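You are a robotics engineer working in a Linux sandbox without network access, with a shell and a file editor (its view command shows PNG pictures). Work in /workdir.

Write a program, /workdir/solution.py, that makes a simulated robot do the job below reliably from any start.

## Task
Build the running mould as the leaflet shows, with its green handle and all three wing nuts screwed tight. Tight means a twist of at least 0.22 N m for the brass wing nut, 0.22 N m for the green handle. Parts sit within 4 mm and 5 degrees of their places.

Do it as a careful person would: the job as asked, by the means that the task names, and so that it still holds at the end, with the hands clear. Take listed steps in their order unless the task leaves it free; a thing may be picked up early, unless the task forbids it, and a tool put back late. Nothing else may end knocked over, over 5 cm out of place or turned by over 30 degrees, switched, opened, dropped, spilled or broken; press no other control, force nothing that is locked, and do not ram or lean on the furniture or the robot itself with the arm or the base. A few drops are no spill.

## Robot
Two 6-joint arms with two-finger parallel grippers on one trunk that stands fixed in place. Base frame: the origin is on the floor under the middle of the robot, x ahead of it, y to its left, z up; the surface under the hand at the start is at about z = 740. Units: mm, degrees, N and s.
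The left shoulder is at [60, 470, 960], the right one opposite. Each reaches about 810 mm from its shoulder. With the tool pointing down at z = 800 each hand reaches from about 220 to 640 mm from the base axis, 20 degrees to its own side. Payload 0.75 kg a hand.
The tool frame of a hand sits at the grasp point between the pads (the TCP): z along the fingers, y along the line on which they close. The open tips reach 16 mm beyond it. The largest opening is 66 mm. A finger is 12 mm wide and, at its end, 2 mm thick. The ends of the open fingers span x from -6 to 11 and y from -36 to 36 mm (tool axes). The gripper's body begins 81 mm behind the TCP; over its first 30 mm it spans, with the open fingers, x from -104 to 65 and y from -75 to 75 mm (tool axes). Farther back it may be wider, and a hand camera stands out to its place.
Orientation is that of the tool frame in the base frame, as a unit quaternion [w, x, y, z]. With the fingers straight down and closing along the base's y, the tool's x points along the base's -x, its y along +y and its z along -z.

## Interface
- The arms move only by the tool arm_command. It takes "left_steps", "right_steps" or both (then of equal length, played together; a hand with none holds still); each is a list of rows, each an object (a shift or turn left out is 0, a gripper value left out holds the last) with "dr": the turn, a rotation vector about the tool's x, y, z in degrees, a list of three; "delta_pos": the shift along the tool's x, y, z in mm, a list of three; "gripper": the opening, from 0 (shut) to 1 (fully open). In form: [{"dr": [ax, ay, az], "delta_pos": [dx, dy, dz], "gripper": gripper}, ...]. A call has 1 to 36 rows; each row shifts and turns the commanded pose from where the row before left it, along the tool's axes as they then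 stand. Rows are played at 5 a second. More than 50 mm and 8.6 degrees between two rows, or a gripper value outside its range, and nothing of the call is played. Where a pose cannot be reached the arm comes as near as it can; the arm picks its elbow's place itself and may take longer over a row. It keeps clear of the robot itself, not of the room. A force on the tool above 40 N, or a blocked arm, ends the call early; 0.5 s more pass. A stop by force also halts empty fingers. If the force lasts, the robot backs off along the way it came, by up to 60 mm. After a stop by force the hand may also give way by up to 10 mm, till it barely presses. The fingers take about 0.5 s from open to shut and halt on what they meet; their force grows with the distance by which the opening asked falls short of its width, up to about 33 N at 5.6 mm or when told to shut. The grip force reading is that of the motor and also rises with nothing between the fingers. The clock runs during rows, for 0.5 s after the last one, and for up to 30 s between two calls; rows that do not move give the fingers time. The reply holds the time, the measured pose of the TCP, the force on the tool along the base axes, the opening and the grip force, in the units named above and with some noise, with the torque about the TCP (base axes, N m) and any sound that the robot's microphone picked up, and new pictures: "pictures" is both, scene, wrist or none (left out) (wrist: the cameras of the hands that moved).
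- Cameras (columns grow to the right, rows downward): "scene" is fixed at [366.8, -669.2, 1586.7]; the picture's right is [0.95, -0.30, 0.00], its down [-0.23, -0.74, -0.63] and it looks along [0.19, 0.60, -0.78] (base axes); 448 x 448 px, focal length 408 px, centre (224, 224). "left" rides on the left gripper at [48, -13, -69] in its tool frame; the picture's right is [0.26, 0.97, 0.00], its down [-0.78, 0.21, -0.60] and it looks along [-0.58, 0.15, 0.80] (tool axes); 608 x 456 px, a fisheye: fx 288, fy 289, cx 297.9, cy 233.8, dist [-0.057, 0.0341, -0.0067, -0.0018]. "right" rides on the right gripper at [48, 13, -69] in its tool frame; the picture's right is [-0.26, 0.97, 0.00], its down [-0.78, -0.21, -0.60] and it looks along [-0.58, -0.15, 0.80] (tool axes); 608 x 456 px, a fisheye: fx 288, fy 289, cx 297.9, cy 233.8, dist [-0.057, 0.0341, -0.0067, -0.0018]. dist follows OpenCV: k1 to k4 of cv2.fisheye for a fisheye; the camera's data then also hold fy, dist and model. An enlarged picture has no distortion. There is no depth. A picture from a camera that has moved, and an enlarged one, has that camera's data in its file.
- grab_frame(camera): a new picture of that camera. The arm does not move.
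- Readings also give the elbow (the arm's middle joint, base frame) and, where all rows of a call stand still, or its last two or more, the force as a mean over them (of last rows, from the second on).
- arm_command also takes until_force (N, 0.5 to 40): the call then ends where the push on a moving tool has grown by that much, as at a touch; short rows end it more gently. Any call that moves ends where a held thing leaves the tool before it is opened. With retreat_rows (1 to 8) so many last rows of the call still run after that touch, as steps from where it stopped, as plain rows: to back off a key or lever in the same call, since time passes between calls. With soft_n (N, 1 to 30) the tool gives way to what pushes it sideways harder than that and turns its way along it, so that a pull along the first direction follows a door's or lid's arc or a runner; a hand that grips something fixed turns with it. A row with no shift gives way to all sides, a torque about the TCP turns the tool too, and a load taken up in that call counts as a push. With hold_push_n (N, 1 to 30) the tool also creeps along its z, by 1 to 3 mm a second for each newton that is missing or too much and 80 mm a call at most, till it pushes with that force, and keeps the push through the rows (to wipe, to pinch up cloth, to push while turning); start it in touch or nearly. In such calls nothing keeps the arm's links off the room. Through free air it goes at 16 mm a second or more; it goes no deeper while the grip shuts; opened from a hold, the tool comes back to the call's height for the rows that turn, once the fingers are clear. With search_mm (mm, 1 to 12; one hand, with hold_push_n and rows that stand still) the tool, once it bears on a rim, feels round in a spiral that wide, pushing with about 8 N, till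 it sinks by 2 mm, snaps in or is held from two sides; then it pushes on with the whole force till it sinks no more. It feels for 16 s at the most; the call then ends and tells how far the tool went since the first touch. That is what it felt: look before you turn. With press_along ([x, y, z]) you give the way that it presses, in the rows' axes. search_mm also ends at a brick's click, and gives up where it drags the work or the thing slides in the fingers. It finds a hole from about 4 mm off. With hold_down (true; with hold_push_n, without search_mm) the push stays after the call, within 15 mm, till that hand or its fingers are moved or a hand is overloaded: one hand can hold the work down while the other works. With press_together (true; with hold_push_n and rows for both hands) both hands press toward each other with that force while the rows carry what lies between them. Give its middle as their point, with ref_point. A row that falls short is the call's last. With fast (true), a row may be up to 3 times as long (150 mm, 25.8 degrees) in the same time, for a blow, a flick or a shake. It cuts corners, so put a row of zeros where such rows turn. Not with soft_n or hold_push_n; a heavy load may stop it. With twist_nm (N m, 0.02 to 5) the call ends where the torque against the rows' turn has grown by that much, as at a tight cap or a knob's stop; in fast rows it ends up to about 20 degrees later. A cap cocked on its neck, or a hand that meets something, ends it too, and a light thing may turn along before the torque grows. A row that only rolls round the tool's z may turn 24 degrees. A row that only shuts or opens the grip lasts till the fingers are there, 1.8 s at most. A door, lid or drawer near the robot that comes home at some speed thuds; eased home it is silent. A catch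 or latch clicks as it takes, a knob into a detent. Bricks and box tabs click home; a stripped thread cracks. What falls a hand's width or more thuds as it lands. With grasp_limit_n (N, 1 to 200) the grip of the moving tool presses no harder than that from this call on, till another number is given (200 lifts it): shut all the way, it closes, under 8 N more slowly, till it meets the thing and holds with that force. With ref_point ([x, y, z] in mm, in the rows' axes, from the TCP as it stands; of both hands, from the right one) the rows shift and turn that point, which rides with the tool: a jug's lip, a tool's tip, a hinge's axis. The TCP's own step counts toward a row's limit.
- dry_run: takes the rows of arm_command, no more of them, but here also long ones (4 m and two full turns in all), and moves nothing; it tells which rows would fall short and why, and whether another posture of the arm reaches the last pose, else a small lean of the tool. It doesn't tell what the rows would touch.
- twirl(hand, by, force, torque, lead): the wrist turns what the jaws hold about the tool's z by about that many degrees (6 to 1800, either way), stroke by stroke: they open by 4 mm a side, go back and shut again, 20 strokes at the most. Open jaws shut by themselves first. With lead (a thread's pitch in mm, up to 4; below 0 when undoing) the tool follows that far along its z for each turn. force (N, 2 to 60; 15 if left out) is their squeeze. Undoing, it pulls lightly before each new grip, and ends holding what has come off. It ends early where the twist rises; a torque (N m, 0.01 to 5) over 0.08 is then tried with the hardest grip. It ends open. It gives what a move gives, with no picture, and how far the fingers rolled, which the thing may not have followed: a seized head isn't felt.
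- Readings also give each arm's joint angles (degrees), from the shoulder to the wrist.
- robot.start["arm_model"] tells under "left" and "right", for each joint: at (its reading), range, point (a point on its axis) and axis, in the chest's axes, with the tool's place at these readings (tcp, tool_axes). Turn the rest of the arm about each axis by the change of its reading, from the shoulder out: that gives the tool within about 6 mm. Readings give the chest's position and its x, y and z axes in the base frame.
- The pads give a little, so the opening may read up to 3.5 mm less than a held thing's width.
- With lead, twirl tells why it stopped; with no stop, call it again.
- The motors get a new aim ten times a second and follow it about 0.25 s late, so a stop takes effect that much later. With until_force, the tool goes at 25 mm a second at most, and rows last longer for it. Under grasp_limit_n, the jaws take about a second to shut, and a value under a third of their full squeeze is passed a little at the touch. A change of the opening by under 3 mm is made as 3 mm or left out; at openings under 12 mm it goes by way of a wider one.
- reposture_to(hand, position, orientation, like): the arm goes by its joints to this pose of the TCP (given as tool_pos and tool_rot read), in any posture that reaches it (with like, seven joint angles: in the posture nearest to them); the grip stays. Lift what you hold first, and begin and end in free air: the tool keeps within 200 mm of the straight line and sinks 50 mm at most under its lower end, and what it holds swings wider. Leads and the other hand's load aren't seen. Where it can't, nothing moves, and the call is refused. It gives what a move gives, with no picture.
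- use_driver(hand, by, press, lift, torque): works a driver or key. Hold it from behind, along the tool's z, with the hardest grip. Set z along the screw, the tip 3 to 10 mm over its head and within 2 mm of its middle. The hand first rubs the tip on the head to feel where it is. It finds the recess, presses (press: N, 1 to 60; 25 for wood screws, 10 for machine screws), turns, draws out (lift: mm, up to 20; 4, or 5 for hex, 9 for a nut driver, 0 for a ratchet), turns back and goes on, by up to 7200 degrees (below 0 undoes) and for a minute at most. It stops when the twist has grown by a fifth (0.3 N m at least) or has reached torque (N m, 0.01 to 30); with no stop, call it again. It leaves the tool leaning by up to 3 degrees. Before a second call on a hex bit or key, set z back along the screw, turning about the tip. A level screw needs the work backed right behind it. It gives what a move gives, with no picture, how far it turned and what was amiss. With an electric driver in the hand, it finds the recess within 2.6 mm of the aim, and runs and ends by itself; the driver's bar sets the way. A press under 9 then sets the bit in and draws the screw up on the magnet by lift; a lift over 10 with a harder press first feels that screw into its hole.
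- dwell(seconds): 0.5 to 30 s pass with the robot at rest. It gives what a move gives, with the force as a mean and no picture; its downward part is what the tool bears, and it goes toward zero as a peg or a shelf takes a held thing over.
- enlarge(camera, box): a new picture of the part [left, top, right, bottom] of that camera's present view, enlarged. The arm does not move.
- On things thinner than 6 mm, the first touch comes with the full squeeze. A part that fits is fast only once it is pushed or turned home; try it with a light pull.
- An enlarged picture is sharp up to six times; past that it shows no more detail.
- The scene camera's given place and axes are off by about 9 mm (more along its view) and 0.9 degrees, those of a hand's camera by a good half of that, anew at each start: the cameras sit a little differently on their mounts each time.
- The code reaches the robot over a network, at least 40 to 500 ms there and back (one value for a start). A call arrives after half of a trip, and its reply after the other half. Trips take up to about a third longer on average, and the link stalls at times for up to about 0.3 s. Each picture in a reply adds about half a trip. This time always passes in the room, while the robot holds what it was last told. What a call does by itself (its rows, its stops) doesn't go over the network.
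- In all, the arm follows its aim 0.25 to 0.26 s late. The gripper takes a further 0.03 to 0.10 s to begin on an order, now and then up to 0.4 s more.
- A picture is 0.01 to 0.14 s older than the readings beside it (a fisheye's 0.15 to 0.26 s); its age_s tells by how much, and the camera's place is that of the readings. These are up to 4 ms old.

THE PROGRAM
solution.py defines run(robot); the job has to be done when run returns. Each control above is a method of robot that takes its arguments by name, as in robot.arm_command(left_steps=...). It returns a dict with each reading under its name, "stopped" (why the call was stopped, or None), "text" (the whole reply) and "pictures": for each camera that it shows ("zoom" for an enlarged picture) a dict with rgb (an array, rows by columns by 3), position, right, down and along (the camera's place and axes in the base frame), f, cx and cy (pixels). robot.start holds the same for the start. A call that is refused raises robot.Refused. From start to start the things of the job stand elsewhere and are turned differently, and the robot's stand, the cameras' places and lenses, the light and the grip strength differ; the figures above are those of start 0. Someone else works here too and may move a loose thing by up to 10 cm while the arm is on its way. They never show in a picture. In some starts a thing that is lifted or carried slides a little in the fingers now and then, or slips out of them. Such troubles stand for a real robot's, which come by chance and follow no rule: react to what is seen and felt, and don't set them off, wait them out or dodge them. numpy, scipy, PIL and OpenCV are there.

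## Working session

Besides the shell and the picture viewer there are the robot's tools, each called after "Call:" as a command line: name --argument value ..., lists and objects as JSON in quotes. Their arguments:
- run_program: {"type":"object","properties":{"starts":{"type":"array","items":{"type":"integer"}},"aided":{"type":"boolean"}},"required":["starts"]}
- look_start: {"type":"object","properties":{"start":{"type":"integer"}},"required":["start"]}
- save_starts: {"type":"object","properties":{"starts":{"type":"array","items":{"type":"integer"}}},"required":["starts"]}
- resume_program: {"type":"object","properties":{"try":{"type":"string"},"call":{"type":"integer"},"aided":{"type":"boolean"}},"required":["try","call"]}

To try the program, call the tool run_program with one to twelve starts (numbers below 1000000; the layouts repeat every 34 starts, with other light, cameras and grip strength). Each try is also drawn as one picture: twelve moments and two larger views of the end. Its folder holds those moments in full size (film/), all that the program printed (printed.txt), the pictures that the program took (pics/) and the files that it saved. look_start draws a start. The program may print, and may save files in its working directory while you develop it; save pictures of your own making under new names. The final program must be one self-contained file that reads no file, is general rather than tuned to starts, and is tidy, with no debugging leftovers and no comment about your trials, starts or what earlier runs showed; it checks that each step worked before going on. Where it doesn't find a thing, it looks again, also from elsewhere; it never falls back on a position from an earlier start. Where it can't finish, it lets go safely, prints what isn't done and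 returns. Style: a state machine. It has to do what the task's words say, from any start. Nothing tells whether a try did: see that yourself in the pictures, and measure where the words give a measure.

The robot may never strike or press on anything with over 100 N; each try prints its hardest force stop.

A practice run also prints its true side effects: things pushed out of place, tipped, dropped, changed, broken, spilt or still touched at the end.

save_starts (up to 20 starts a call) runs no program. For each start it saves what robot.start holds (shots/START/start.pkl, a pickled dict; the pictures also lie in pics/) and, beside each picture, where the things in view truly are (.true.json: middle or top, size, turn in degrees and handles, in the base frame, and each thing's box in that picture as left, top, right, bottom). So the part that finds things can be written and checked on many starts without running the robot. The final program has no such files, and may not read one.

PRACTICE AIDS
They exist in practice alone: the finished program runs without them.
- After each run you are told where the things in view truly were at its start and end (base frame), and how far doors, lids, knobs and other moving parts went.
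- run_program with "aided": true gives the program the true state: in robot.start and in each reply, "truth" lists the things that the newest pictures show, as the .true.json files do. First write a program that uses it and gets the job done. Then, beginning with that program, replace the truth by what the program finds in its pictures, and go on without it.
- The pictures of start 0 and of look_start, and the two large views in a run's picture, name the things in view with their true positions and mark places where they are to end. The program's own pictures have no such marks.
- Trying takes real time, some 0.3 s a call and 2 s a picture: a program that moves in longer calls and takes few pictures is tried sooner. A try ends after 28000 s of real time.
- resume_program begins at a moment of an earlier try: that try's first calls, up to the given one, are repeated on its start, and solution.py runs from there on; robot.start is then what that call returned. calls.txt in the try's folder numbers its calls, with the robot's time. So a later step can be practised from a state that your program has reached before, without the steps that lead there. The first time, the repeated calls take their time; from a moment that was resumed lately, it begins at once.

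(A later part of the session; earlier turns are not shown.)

Call:
resume_program --try "021_start0" --call 126 --aided true

```text
start 0: the program ran to its end; ended at 328 s after 87 calls; force stops 0; side effects: horse stock is still touched; picture: runs/024_start0/film.png
truly, at the start (base frame, mm): mould slipper middle [542.0, 8.0, 791.0], turned -57.0 degrees; mould stock middle [481.0, 213.0, 791.0], turned -78.0 degrees; zinc template middle [455.0, 308.0, 789.0], turned -93.0 degrees; red brace middle [476.0, -281.0, 746.0], turned 84.0 degrees; red brace middle [578.0, -306.0, 746.0], turned 95.0 degrees; green handle middle [621.0, -153.0, 757.0], turned 7.0 degrees; brass wing nut middle [362.0, 53.0, 748.0], turned -103.0 degrees; brass wing nut middle [365.0, -423.0, 748.0], turned -66.0 degrees; brass wing nut middle [673.0, -384.0, 748.0], turned -175.0 degrees; template rest middle [456.0, 308.0, 781.0], turned -93.0 degrees
truly, at the end (base frame, mm): mould slipper middle [392.0, -41.0, 791.0], turned -121.0 degrees; mould stock middle [447.0, -76.0, 857.0], turned -121.0 degrees; zinc template middle [455.0, 308.0, 789.0], turned -93.0 degrees; red brace middle [476.0, -281.0, 746.0], turned 84.0 degrees; red brace middle [578.0, -306.0, 746.0], turned 95.0 degrees; green handle middle [621.0, -153.0, 757.0], turned 7.0 degrees; brass wing nut middle [365.0, -423.0, 748.0], turned -66.0 degrees; brass wing nut middle [673.0, -384.0, 748.0], turned -175.0 degrees; template rest middle [456.0, 308.0, 781.0], turned -93.0 degrees; leaflet middle [816.0, -55.0, 873.0], turned -79.0 degrees
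ock 0.75 [-0.04 -0.02 -0.07  0.   -0.09  0.01] 17.30
[151] track 0.81 [ 0.08  0.31 -0.13  0.05  0.05  0.06]
[155] [2. 0. 0.] above [ 3.64 -1.47 67.1 ] [ 1.8 -0.5 63.5] [ 1.4 -0.5 60.9] [ 1.5  0.1 60.8] [ 1.7  0.9 60.7] [-2.2  2.1  4.9]
[157] inspect stock 0.76 [-0.06  0.   -0.06  0.01 -0.08 -0.01] 17.30
[157] track 0.81 [-0.09 -0.22 -0.18  0.06  0.05 -0.03]
[157] seen [ 2.97  0.64 60.65]
[161] inspect stock 0.75 [-0.03  0.01 -0.03 -0.   -0.07  0.  ] 17.30
[161] track 0.78 [-0.18 -0.06 -0.11  0.07  0.06  0.02]
[167] [-2. -0. -0.] above [-0.02 -2.58 66.66] [-1.2 -0.3 63.2] [-1.6 -0.7 60.6] [-1.9 -0.1 58. ] [-2.  -0.1 55.5] [-1.7 -0.2 52.8] [-2.2 -0.2 49.7] [ 1.2 -1.9  0.5]
[169] inspect stock 0.78 [-0.03  0.01  0.04 -0.    0.03 -0.01] 17.30
[169] track 0.80 [-0.1   0.14 -0.13  0.04  0.07 -0.05]
[169] seen [-0.64 -0.4  49.29]
[173] inspect stock 0.77 [-0.03  0.   -0.12 -0.01 -0.09 -0.01] 17.30
[173] track 0.79 [-0.63  1.52 -0.07  0.03  0.05  0.17]
[177] [0. 2. 0.] above [ 1.11  1.74 67.69] [-1.1  1.5 64.8] [-0.6  1.7 61.3] [ 1.1  3.6 60.7] [ 1.2  4.3 60.2] [ 0.8 -0.8  5.2]
[179] inspect stock 0.75 [-0.55  0.03 -0.74 -0.01 -0.98 -0.  ] 17.30
[179] track 0.81 [ 0.11  0.13 -0.06  0.03  0.04 -0.  ]
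[179] seen [ 2.61  3.42 60.89]
[183] inspect stock 0.76 [ 0.    0.   -0.03  0.   -0.02 -0.01] 17.30
[183] track 0.78 [-0.27 -0.01 -0.07  0.05  0.06  0.04]
[187] [1. 0. 0.] above [ 1.85 -0.83 67.01] [ 1.1 -0.2 63.9] [ 1.7  0.  61.2] [ 1.5  1.2 60.7] [ 1.7  1.8 60.7] [-0.3  0.8  3.4]
[189] inspect stock 0.77 [-0.07 -0.03 -0.05  0.01 -0.07  0.01] 17.30
[189] track 0.77 [ 0.28 -0.21 -0.15  0.04  0.05 -0.05]
[189] seen [ 3.29  1.29 60.57]
[193] inspect stock 0.77 [ 0.06  0.02  0.03 -0.01  0.03 -0.02] 17.30
[193] track 0.78 [-0.11  0.21 -0.17  0.06  0.08  0.01]
[198] [-0. -1. -0.] above [ 1.19 -2.   66.21] [-0.7 -0.7 61.1] [-0.5  0.8 59.9] [-0.5 -0.1 58.1] [-1.  -0.2 55.8] [-0.8 -1.9 52. ] [-2.7  6.6  0.6]
[200] inspect stock 0.77 [-0.1  -0.01 -0.03  0.01 -0.08  0.02] 17.30
[200] track 0.73 [-0.9   0.52  0.15 -0.09 -0.19 -0.02]
[200] seen [ 0.39 -0.79 51.99]
[204] inspect stock 0.76 [-0.01  0.01 -0.1  -0.   -0.06 -0.01] 17.30
[204] track 0.78 [-1.04  0.4  -0.04  0.02  0.04 -0.01]
[209] [0. 0. 0.] above [ 1.36  0.34 67.95] [-0.4 -0.7 64.2] [-0.7 -0.3 59.9] [-0.8 -0.2 56.7] [-0.5 -0.2 53.8] [-0.5 -0.  51.2] [ 1.7 -1.5  1.5]
[211] inspect stock 0.77 [-0.1  -0.   -0.01  0.01 -0.06  0.01] 17.30
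[211] track 0.77 [-0.28 -0.23 -0.14  0.07  0.07 -0.02]
[211] seen [ 0.83 -0.37 50.75]
```

```bash
cd /workdir; grep -E "above|seen" $(ls -d runs/* | tail -1)/printed.txt | sed 's/  */ /g; s/\[ /[/g; s/ \]/]/g'
```

```text
[134] [4. 0. 0.] above [5.53 -0.62 66.7] [4. -1.7 62.3] [4.3 -0.3 60.6] [4.2 0.9 60.7] [4.6 1.4 60.6] [1. -2.4 5.8]
[136] seen [5.92 1.01 60.88]
[145] [-0. -3. -0.] above [0.85 -3.41 67.33] [0. -2. 65.6] [0.1 -3.9 62.6] [0.5 -2.8 60.8] [1.3 -1.7 60.5] [1.2 -1.6 60.5] [0.8 -1.1 5.9]
[147] seen [2.66 -2.27 60.91]
[155] [2. 0. 0.] above [3.64 -1.47 67.1] [1.8 -0.5 63.5] [1.4 -0.5 60.9] [1.5 0.1 60.8] [1.7 0.9 60.7] [-2.2 2.1 4.9]
[157] seen [2.97 0.64 60.65]
[167] [-2. -0. -0.] above [-0.02 -2.58 66.66] [-1.2 -0.3 63.2] [-1.6 -0.7 60.6] [-1.9 -0.1 58.] [-2. -0.1 55.5] [-1.7 -0.2 52.8] [-2.2 -0.2 49.7] [1.2 -1.9 0.5]
[169] seen [-0.64 -0.4 49.29]
[177] [0. 2. 0.] above [1.11 1.74 67.69] [-1.1 1.5 64.8] [-0.6 1.7 61.3] [1.1 3.6 60.7] [1.2 4.3 60.2] [0.8 -0.8 5.2]
[179] seen [2.61 3.42 60.89]
[187] [1. 0. 0.] above [1.85 -0.83 67.01] [1.1 -0.2 63.9] [1.7 0. 61.2] [1.5 1.2 60.7] [1.7 1.8 60.7] [-0.3 0.8 3.4]
[189] seen [3.29 1.29 60.57]
[198] [-0. -1. -0.] above [1.19 -2. 66.21] [-0.7 -0.7 61.1] [-0.5 0.8 59.9] [-0.5 -0.1 58.1] [-1. -0.2 55.8] [-0.8 -1.9 52.] [-2.7 6.6 0.6]
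[200] seen [0.39 -0.79 51.99]
[209] [0. 0. 0.] above [1.36 0.34 67.95] [-0.4 -0.7 64.2] [-0.7 -0.3 59.9] [-0.8 -0.2 56.7] [-0.5 -0.2 53.8] [-0.5 -0. 51.2] [1.7 -1.5 1.5]
[211] seen [0.83 -0.37 50.75]
```

```bash
cd /workdir; ls; wc -l src/*.py
```

```text
armfit.py
ba_free.py
design.py
dimfit.py
dims.py
dv.py
gt.py
jb.py
jd.py
jfit.py
jid.py
lib.py
mk.py
mont.py
pics
plot.py
rdet.sh
runs
shots
solution.py
src
start0
sv.py
t1.py
t2.py
tdet.py
tg.py
tmp
topv.py
    39 src/dev0.py
    47 src/dev1.py
    30 src/e2.py
    11 src/e3.py
    22 src/e4.py
    30 src/e5.py
    13 src/e6.py
     5 src/e7.py
     9 src/e8.py
    45 src/kin0.py
   112 src/p1_geometry.py
   186 src/p2_shapes.py
   199 src/p3_vision.py
   272 src/p4_arms.py
   198 src/p5_motion.py
   192 src/p6_finding.py
   309 src/p7_planning.py
   201 src/p8_handling.py
    95 src/p9_building.py
    75 src/vis0.py
    67 src/x0.py
    12 src/x1.py
    14 src/x2.py
  2183 total
```

```bash
cd /workdir; cat src/p1_geometry.py src/p2_shapes.py
```

```text
"""Builds the running mould of the leaflet with two soft arms and their hand cameras.

The program calibrates both arms on the bench's texture, finds the parts by fitting their
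shapes to the pictures, and then runs a state machine with one state for each step of the job.
Lengths are in mm and angles in degrees; poses are 4 x 4 matrices in the base frame.
"""
import collections
import copy
import functools
import itertools

import cv2
import numpy as np
from scipy.linalg import block_diag
from scipy.spatial import ConvexHull
from scipy.spatial.transform import Rotation

BENCH = 740.0
X, Y, Z = np.eye(3)


# ---------------------------------------------------------------- geometry

def rx(angle):
    c, s = np.cos(np.radians(angle)), np.sin(np.radians(angle))
    return np.array([[1, 0, 0], [0, c, -s], [0, s, c]])


def ry(angle):
    c, s = np.cos(np.radians(angle)), np.sin(np.radians(angle))
    return np.array([[c, 0, s], [0, 1, 0], [-s, 0, c]])


def rz(angle):
    c, s = np.cos(np.radians(angle)), np.sin(np.radians(angle))
    return np.array([[c, -s, 0], [s, c, 0], [0, 0, 1]])


def rmat(vector):
    return cv2.Rodrigues(np.radians(np.asarray(vector, float)))[0]


def rvec(R):
    return np.degrees(Rotation.from_matrix(R[:3, :3]).as_rotvec())


def pose(R=None, p=None):
    T = np.eye(4)
    if R is not None:
        T[:3, :3] = R
    if p is not None:
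        T[:3, 3] = p
    return T


def inv(T):
    return pose(T[:3, :3].T, -T[:3, :3].T @ T[:3, 3])


def apply(T, points):
    return np.asarray(points) @ T[:3, :3].T + T[:3, 3]


def shifted(T, by):
    T = T.copy()
    T[..., :3, 3] += by
    return T


def turned(T, R, about):
    return pose(R @ T[:3, :3], about + R @ (T[:3, 3] - about))


def blend(A, B, share):
    turn = rmat(share * rvec(B[:3, :3] @ A[:3, :3].T))
    return pose(turn @ A[:3, :3], A[:3, 3] + share * (B[:3, 3] - A[:3, 3]))


def norm(v):
    return np.linalg.norm(v, axis=-1)


def unit(v):
    v = np.asarray(v, float)
    return v / np.maximum(norm(v)[..., None], 1e-12)


def angle_between(a, b):
    return float(np.degrees(np.arccos(np.clip(unit(a) @ unit(b), -1, 1))))


def azimuth(v):
    return float(np.degrees(np.arctan2(v[1], v[0])))


def gap(A, B):
    """Distance and angle between two poses."""
    return float(norm(A[:3, 3] - B[:3, 3])), float(norm(rvec(A[:3, :3] @ B[:3, :3].T)))


def swing(a, b):
    """The least rotation that turns direction a into b."""
    return rmat(unit(np.cross(a, b)) * angle_between(a, b))


def frame(z, y, p):
    """The pose at p with this z axis and its y axis nearest to y."""
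    z = unit(z)
    x = unit(np.cross(y, z))
    return pose(np.array([x, np.cross(z, x), z]).T, p)


# ---------------------------------------------------------------- shapes

class Shape:
    """Convex solids, for hiding and for collisions, and the edges that a camera sees of them."""

    def __init__(self):
        self.hulls, self.edges, self.lathes = [], [], []

    def solid(self, corners):
        self.hulls.append(np.asarray(corners, float))
        return self

    def line(self, points, closed=False):
        points = np.asarray(points, float)
        self.edges += list(zip(points, np.roll(points, -1, 0)))[:None if closed else -1]
        return self

    def prism(self, axis, span, outline, pieces=None, sharp=None):
        """An outline drawn out along an axis; a hollow outline needs its convex pieces."""
        ends = [np.insert(np.array(outline, float), axis, at, 1) for at in span]
        self.line(ends[0], True).line(ends[1], True)
        self.edges += [(ends[0][i], ends[1][i]) for i in sharp or range(len(outline))]
        for piece in pieces or [outline]:
            self.solid(np.vstack([np.insert(np.array(piece, float), axis, at, 1) for at in span]))
        return self

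    def box(self, x, y, z):
        return self.prism(2, z, rectangle(x, y))

    def block(self, x, y, z):
        return self.solid(list(itertools.product(x, y, z)))

    def ring(self, x, y, z, radius):
        return self.line(circle(radius, 20, z) + [x, y, 0], True)

    def lathe(self, x, y, profile, count=24):
        """A convex turned body about a vertical axis, from its (radius, height) profile."""
        self.lathes.append(np.vstack([circle(radius, count, z) for radius, z in profile]) + [x, y, 0])
        return self.solid(np.vstack([circle(radius, count // 2, z) for radius, z in profile]) + [x, y, 0])

    def stud(self, x, y, foot, top):
        return self.lathe(x, y, [(STUD, foot), (STUD, top)], 16)

    def done(self, spacing=6.0):
        planes, skin = [], []
        for corners in self.hulls:
            hull = ConvexHull(corners)
            planes.append(np.unique(hull.equations.round(5), axis=0))
            skin.append(corners[hull.vertices])
            for i, j in {tuple(sorted(e)) for t in hull.simplices for e in itertools.combinations(t, 2)}:
                count = int(norm(corners[i] - corners[j]) / spacing) + 2
                skin.append(np.linspace(corners[i], corners[j], count)[1:-1])
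        self.planes = np.vstack(planes).astype(np.float32)
        self.first = np.cumsum([0] + [len(p) for p in planes[:-1]])
        skin = np.vstack(skin)
        self.skin = skin[np.unique((skin / (0.6 * spacing)).round(), axis=0, return_index=True)[1]]
        self.corners = np.vstack(self.hulls)
        self.centre = (self.corners.min(0) + self.corners.max(0)) / 2
        self.half = self.corners.max(0) - self.centre
        self.radius = norm(self.corners - self.centre).max()
        self.edges = np.array(self.edges).reshape(-1, 2, 3)
        return self

    def distance(self, points):
        """How far points lie outside at the least; below 0 inside."""
        heights = self.planes[:, :3] @ points.T.astype(np.float32) + self.planes[:, 3:]
        return np.maximum.reduceat(heights, self.first).min(0)

    def hides(self, eye, points, grow=-0.2):
        """Which points the shape, grown by so much, hides from the eye."""
        outside = (self.planes[:, :3] @ eye + self.planes[:, 3] - grow).astype(np.float32)[:, None]
        rate = self.planes[:, :3] @ (points - eye).T.astype(np.float32)
        rate[np.abs(rate) < 1e-6] = 1e-6
        at = -outside / rate
        enter = np.maximum.reduceat(np.where(rate < 0, at, 0), self.first)
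        leave = np.minimum.reduceat(np.where(rate > 0, at, 1), self.first)
        return (np.maximum(enter, 0) < np.minimum(leave, 1)).any(0)

    def contours(self, eye):
        """The edges, with the outlines that the turned bodies show to this eye."""
        found = [self.edges]
        for points in self.lathes:
            towards = unit(points.mean(0) - eye)
            local = (points - eye) @ frame(towards, np.eye(3)[np.abs(towards).argmin()], eye)[:3, :3]
            rim = points[cv2.convexHull((local[:, :2] / local[:, 2:]).astype(np.float32), returnPoints=False)[:, 0]]
            found.append(np.stack([rim, np.roll(rim, -1, 0)], 1))
        return np.vstack(found)


def rectangle(a, b):
    return [(a[0], b[0]), (a[1], b[0]), (a[1], b[1]), (a[0], b[1])]


def circle(radius, count, z=0.0):
    turn = np.arange(count) * 2 * np.pi / count
    return np.stack([radius * np.cos(turn), radius * np.sin(turn), np.full(count, z)], 1)


STUD = 3.7
CENTRE_STUD, STOCK_STUD = np.array([0.0, 8.0]), np.array([0.0, 140.0])
LOW_STUD, HIGH_STUD = np.array([-110.0, 0.0]), np.array([110.0, 0.0])
ARCH = [(0, 17), (1, 20.5), (4, 21.6), (7, 20.4), (9, 21.5), (11, 25.1), (15, 26.4), (18, 25.9), (27, 30.1),
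        (37, 33.1), (47, 34.6), (60, 35.1)]


def arch(first, last, drop):
    half = [(along * (last - first) / 120, height - drop) for along, height in ARCH]
    return [(first + a, b) for a, b in half] + [(last - a, b) for a, b in half[-2::-1]]


def arch_pieces(curve, near, far, foot, top):
    return [rectangle((near, curve[0][0]), (foot, top)), rectangle((curve[-1][0], far), (foot, top)),
            rectangle((near, far), (curve[11][1], top)),
            [curve[2], curve[5], curve[9], (curve[9][0], top), (near, top)],
            [curve[-3], curve[-6], curve[-10], (curve[-10][0], top), (far, top)]]


def slipper_shape():
    shape = Shape().box((-130, 130), (-25, 25), (0, 17.6)).stud(*CENTRE_STUD, 17.6, 83.6)
    for side, top in ((-1, 71.8), (1, 83.8)):
        shape.box((110 * side - 15.8, 110 * side + 15.8), (-19.8, 19.8), (17.6, top)).stud(110 * side, 0, top, top + 19)
        shape.prism(1, (-22, 22), [(9.7 * side, 17.6), (34 * side, 17.6), (22.2 * side, 39.5), (9.7 * side, 39.5)])
    return shape.done()


def stock_shape():
    curve = arch(23, 143, 0)
    outline = [(143, 0), (167, 0), (167, 70), (-54, 70), (-54, 0), (-34, 0), (-34, 18), (18, 18), (18, 0), (23, 0)]
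    pieces = arch_pieces(curve, 18, 167, 0, 70) + [rectangle((-54, -34), (0, 70)), rectangle((-54, 23), (18, 70))]
    return Shape().prism(0, (-9, 9), outline + curve, pieces, range(10)).ring(0, 0, 70, 4.4).stud(0, 132, 70, 102.7).done()


def template_shape():
    curve = arch(25.5, 141, 2.2)
    outline = [(141, 2), (157, 2), (157, 70), (20, 70), (20, 2), (25.5, 2)]
    shape = Shape().prism(0, (9.5, 11.5), outline + curve, arch_pieces(curve, 20, 157, 2, 72), range(6))
    shape.box((-11.5, 11.5), (-20, 157), (70, 72)).box((-11.5, -9.5), (20, 157), (56, 70))
    for y, z in itertools.product((0, 132), (70, 72)):
        shape.ring(0, y, z, 5)
    return shape.done()


def brace_shape():
    return Shape().box((-103, 103), (-12, 12), (0, 11.6)).ring(-89, 0, 11.6, 5.1).ring(89, 0, 11.6, 5.1).done()


def nut_shape():
    shape = Shape().lathe(0, 0, [(8, 0), (6.6, 9.1)])
    shape.ring(0, 0, 0, 8).ring(0, 0, 0, 4.4).ring(0, 0, 9.1, 6.6).ring(0, 0, 9.1, 4.4)
    wing = [(7.6, 1.2), (12.1, 2), (19.1, 9), (20.6, 15.1), (18.1, 19.2), (13, 18.7), (6.3, 9.3)]
    for side in (-1, 1):
        shape.prism(1, (-1.7, 1.7), [(side * x, z) for x, z in wing])
    return shape.done(4)


def handle_shape():
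    bulb = [(9.3, 16), (13, 20), (16.5, 25), (18, 30), (17.5, 35), (14.5, 40), (9, 43), (1, 44)]
    return Shape().lathe(0, 0, [(10, 0), (10, 5), (9.3, 16)]).lathe(0, 0, bulb).ring(0, 0, 5, 10).done()


def rest_shape():
    return Shape().box((-30, 30), (-97.5, 97.5), (0, 9.5)).box((-8, 8), (-77.3, 77.3), (9.5, 82)).done()


def leaflet_shape():
    face = [(-210, -96.5, 0), (210, -96.5, 0), (210, 29, 267), (-210, 29, 267)]
    return Shape().line(face, True).solid(face + [(-210, 96.5, 0), (210, 96.5, 0)]).done(12)


@functools.cache
def hand_shape(width, whole=True):
    """A gripper opened so many mm, or only its fingers, in the tool frame."""
    shape = Shape()
    levels = [(16, (-2.3, 8.3), (0, 2)), (-35, (-21, 20), (4.3, 22)), (-55, (-29, 30), (6, 26.5)), (-74, (-21, 21), (6, 26.5))]
    for side in (-1, 1):
        shape.solid([(x, side * (width / 2 + y), z) for z, xs, ys in levels for x in xs for y in ys])
    if whole:
        shape.block((-37, 33), (-78, 78), (-104, -74)).block((40, 68), (-32, 32), (-100, -66))
        shape.block((-117, 45), (-28, 28), (-150, -96))
    return shape.done(5)


SHAPES = dict(slipper=slipper_shape(), stock=stock_shape(), template=template_shape(), brace=brace_shape(),
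              nut=nut_shape(), handle=handle_shape(), rest=rest_shape(), leaflet=leaflet_shape())
```

```bash
cd /workdir; cat src/p3_vision.py
```

```text
# ---------------------------------------------------------------- pictures and fitting

class Body:
    """A shape at a pose; once it is mounted, it moves with its base."""

    def __init__(self, name, shape, T):
        self.name, self.shape, self.base, self.seat = name, shape, None, T

    @property
    def T(self):
        return self.seat if self.base is None else self.base.T @ self.seat

    @T.setter
    def T(self, T):
        self.seat = T if self.base is None else inv(self.base.T) @ T

    def mount(self, base):
        T, self.base = self.T, base
        self.T = T

    @property
    def centre(self):
        return apply(self.T, self.shape.centre)

    def at(self, T):
        return Body(self.name, self.shape, T)


class View:
    """A picture, the pose of its camera, and the parts of the robot that may be in its way."""

    def __init__(self, picture, T, blinds=()):
        self.rgb, self.T, self.blinds = picture['rgb'], T, list(blinds)
        self.focal = np.array([picture['f'], picture.get('fy', picture['f'])])
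        self.middle = np.array([picture['cx'], picture['cy']]) - 0.5
        self.lens = picture.get('dist')
        self.size = np.array(self.rgb.shape[1::-1])
        self.cache = {}

    @property
    def centre(self):
        return self.T[:3, 3]

    def _stretch(self, angle):
        k, a = self.lens, np.minimum(angle * angle, 1.8)
        return 1 + a * (k[0] + a * (k[1] + a * (k[2] + a * k[3])))

    def project(self, points):
        local = (points - self.T[:3, 3]) @ self.T[:3, :3]
        if self.lens is None:
            return local[..., :2] / np.maximum(local[..., 2:], 1e-3) * self.focal + self.middle
        off = np.maximum(norm(local[..., :2]), 1e-9)
        angle = np.arctan2(off, local[..., 2])
        return local[..., :2] * (angle * self._stretch(angle) / off)[..., None] * self.focal + self.middle

    def rays(self, pixels):
        flat = (pixels - self.middle) / self.focal
        if self.lens is None:
            local = unit(np.concatenate([flat, np.ones_like(flat[..., :1])], -1))
        else:
            angle = off = np.maximum(norm(flat), 1e-9)[..., None]
            for _ in range(5):
                angle = off / self._stretch(angle)
            local = np.concatenate([flat / off * np.sin(angle), np.cos(angle)], -1)
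        return local @ self.T[:3, :3].T

    def ground(self, pixels, z=BENCH):
        rays = self.rays(pixels)
        return self.centre + rays * (z - self.centre[2]) / np.minimum(rays[..., 2:], -1e-3)

    def shows(self, pixels, margin=3):
        inside = ((pixels >= margin) & (pixels < self.size - 1 - margin)).all(-1)
        if self.lens is not None:
            inside &= norm(pixels - self.middle) < IMAGE_CIRCLE - margin
        return inside

    def sees(self, points, bodies=()):
        """Which points lie in the picture with none of these bodies or the robot before them."""
        seen = self.shows(self.project(points))
        for body, grow in [(b, -0.2) for b in bodies] + [(b, 0.8) for b in self.blinds]:
            towards = body.centre - self.centre
            along = np.clip((points - self.centre) @ towards / norm(points - self.centre) ** 2, 0, 1)
            near = seen & (norm((points - self.centre) * along[:, None] - towards) < body.shape.radius + 2)
            if near.any():
                back = inv(body.T)
                seen[near] = ~body.shape.hides(apply(back, self.centre), apply(back, points[near]), grow)
        return seen

    def smooth(self):
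        if 'smooth' not in self.cache:
            self.cache['smooth'] = cv2.GaussianBlur(np.sqrt(self.rgb.astype(np.float32) + 8), (0, 0), 0.7)
        return self.cache['smooth']


IMAGE_CIRCLE = 292


def sample(image, pixels):
    """The image between its pixels; pixels has two leading axes."""
    return cv2.remap(image, pixels.astype(np.float32), None, cv2.INTER_LINEAR, borderMode=cv2.BORDER_REPLICATE)


def edge_points(view, body, bodies, spacing):
    """Points so many pixels apart on the body's visible edges: their edge, share along it and place."""
    edges = body.shape.contours(apply(inv(body.T), view.centre))
    whole = np.flatnonzero(np.isfinite(edges).all((1, 2)))
    ends = apply(body.T, edges[whole])
    lengths = norm(np.diff(unit(ends - view.centre), axis=1))[:, 0] * view.focal[0]
    run = np.concatenate([[0], np.cumsum(lengths)])
    at = np.arange(spacing / 2, run[-1], spacing)
    index = np.searchsorted(run, at) - 1
    share = (at - run[index]) / lengths[index]
    points = ends[index, 0] + share[:, None] * (ends[index, 1] - ends[index, 0])
    seen = view.sees(points, bodies)
    return whole[index[seen]], share[seen], edges[whole[index[seen]]]


class Edges:
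    """The steps of colour that a picture shows across a body's edges, up to reach pixels off."""

    def __init__(self, view, body, bodies, reach, spacing=5.0):
        self.view, self.body = view, body
        self.index, self.share, ends = edge_points(view, body, bodies, spacing)
        self.points = ends[:, 0] + self.share[:, None] * (ends[:, 1] - ends[:, 0])
        if not len(ends):
            return
        self.pixels = view.project(apply(body.T, self.points))
        along = unit(view.project(apply(body.T, self.points + 0.1 * unit(ends[:, 1] - ends[:, 0]))) - self.pixels)
        self.across = along[:, ::-1] * [1, -1]
        offsets = np.arange(-reach - 2, reach + 3)
        line = self.pixels[:, None] + self.across[:, None] * offsets[:, None]
        profile = sum(sample(view.smooth(), line + k * along[:, None]) for k in (-1.5, 0, 1.5)) / 3
        step = norm(profile[:, 2:] - profile[:, :-2])
        left, mid, right = step[:, :-2], step[:, 1:-1], step[:, 2:]
        peak = (mid >= left) & (mid > right) & view.shows(line[:, 2:-2])
        strength = np.where(peak, np.clip((mid - 0.22) / 0.6, 0, 1), 0)
        place = offsets[2:-2] + 0.5 * (right - left) / np.maximum(2 * mid - left - right, 1e-6)
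        best = np.argsort(-np.where(peak, mid, 0), 1)[:, :4]
        self.strength = np.take_along_axis(strength, best, 1)
        self.offset = np.take_along_axis(np.where(peak, place, 0), best, 1)

    def misses(self, width):
        """For each point: how far it lies from its likeliest step, and that step's weight."""
        moved = ((self.view.project(apply(self.body.T, self.points)) - self.pixels) * self.across).sum(1)
        miss = moved[:, None] - self.offset
        weight = self.strength / (1 + (miss / width) ** 2) ** 2
        best = weight.argmax(1)[:, None]
        return np.take_along_axis(miss, best, 1)[:, 0], np.take_along_axis(weight, best, 1)[:, 0]

    def slopes(self):
        """The points in the room, and how their misses grow as they move along its axes."""
        points = apply(self.body.T, self.points)
        pixels = self.view.project(points + 0.01 * np.vstack([np.zeros(3), np.eye(3)])[:, None])
        return points, ((pixels[1:] - pixels[0]) * self.across).sum(-1).T / 0.01


def nudge(thing, step):
    thing.T = shifted(turned(thing.T, rmat(step[3:]), thing.centre), step[:3])


def slack(shifts, turns, axes=np.eye(3)):
    """The weight of a guess that may be off by so much along and about these axes."""
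    return block_diag(*(axes @ np.diag(np.ones(3) / np.square(off)) @ axes.T for off in (shifts, turns)))


def fit(views, loose, fixed=(), reaches=(8, 4, 2), spacing=5.0):
    """Moves bodies till their edges lie on those in the pictures; loose maps each to its slack.

    Returns for each body the share of its edge points that found an edge, and their number.
    """
    bodies = sorted(loose, key=lambda body: body.base is None)
    seats = [body.seat for body in bodies]
    slot = {body: slice(6 * i, 6 * i + 6) for i, body in enumerate(bodies)}
    prior = block_diag(*(loose[body] for body in bodies))
    for reach in reaches:
        found = [Edges(view, body, bodies + list(fixed), reach, spacing) for view in views for body in bodies]
        found = [edges for edges in found if len(edges.points)]
        for width in (0.7 * reach, 0.45 * reach, 0.35 * reach):
            guesses = [body.at(body.T @ inv(body.seat) @ seat) for body, seat in zip(bodies, seats)]
            drift = np.concatenate([np.r_[b.centre - g.centre, rvec(b.T[:3, :3] @ g.T[:3, :3].T)] for b, g in zip(bodies, guesses)])
            H, g = prior, prior @ drift
            for edges in found:
                miss, weight = edges.misses(width)
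                points, slopes = edges.slopes()
                J = np.zeros((len(miss), len(prior)))
                for body in {edges.body, edges.body.base} & set(bodies):
                    J[:, slot[body]] = np.hstack([slopes, np.radians(np.cross(points - body.centre, slopes))])
                weight = weight / (0.7 + 0.3 * reach) ** 2
                H, g = H + J.T @ (J * weight[:, None]), g + J.T @ (weight * miss)
            step = -np.linalg.solve(H, g)
            for body in bodies:
                nudge(body, step[slot[body]])
    result = {}
    for body in bodies:
        weights = np.concatenate([edges.misses(1.5)[1] for edges in found if edges.body is body] + [[]])
        result[body] = float(weights.sum() / max(len(weights), 1)), len(weights)
    return result
```

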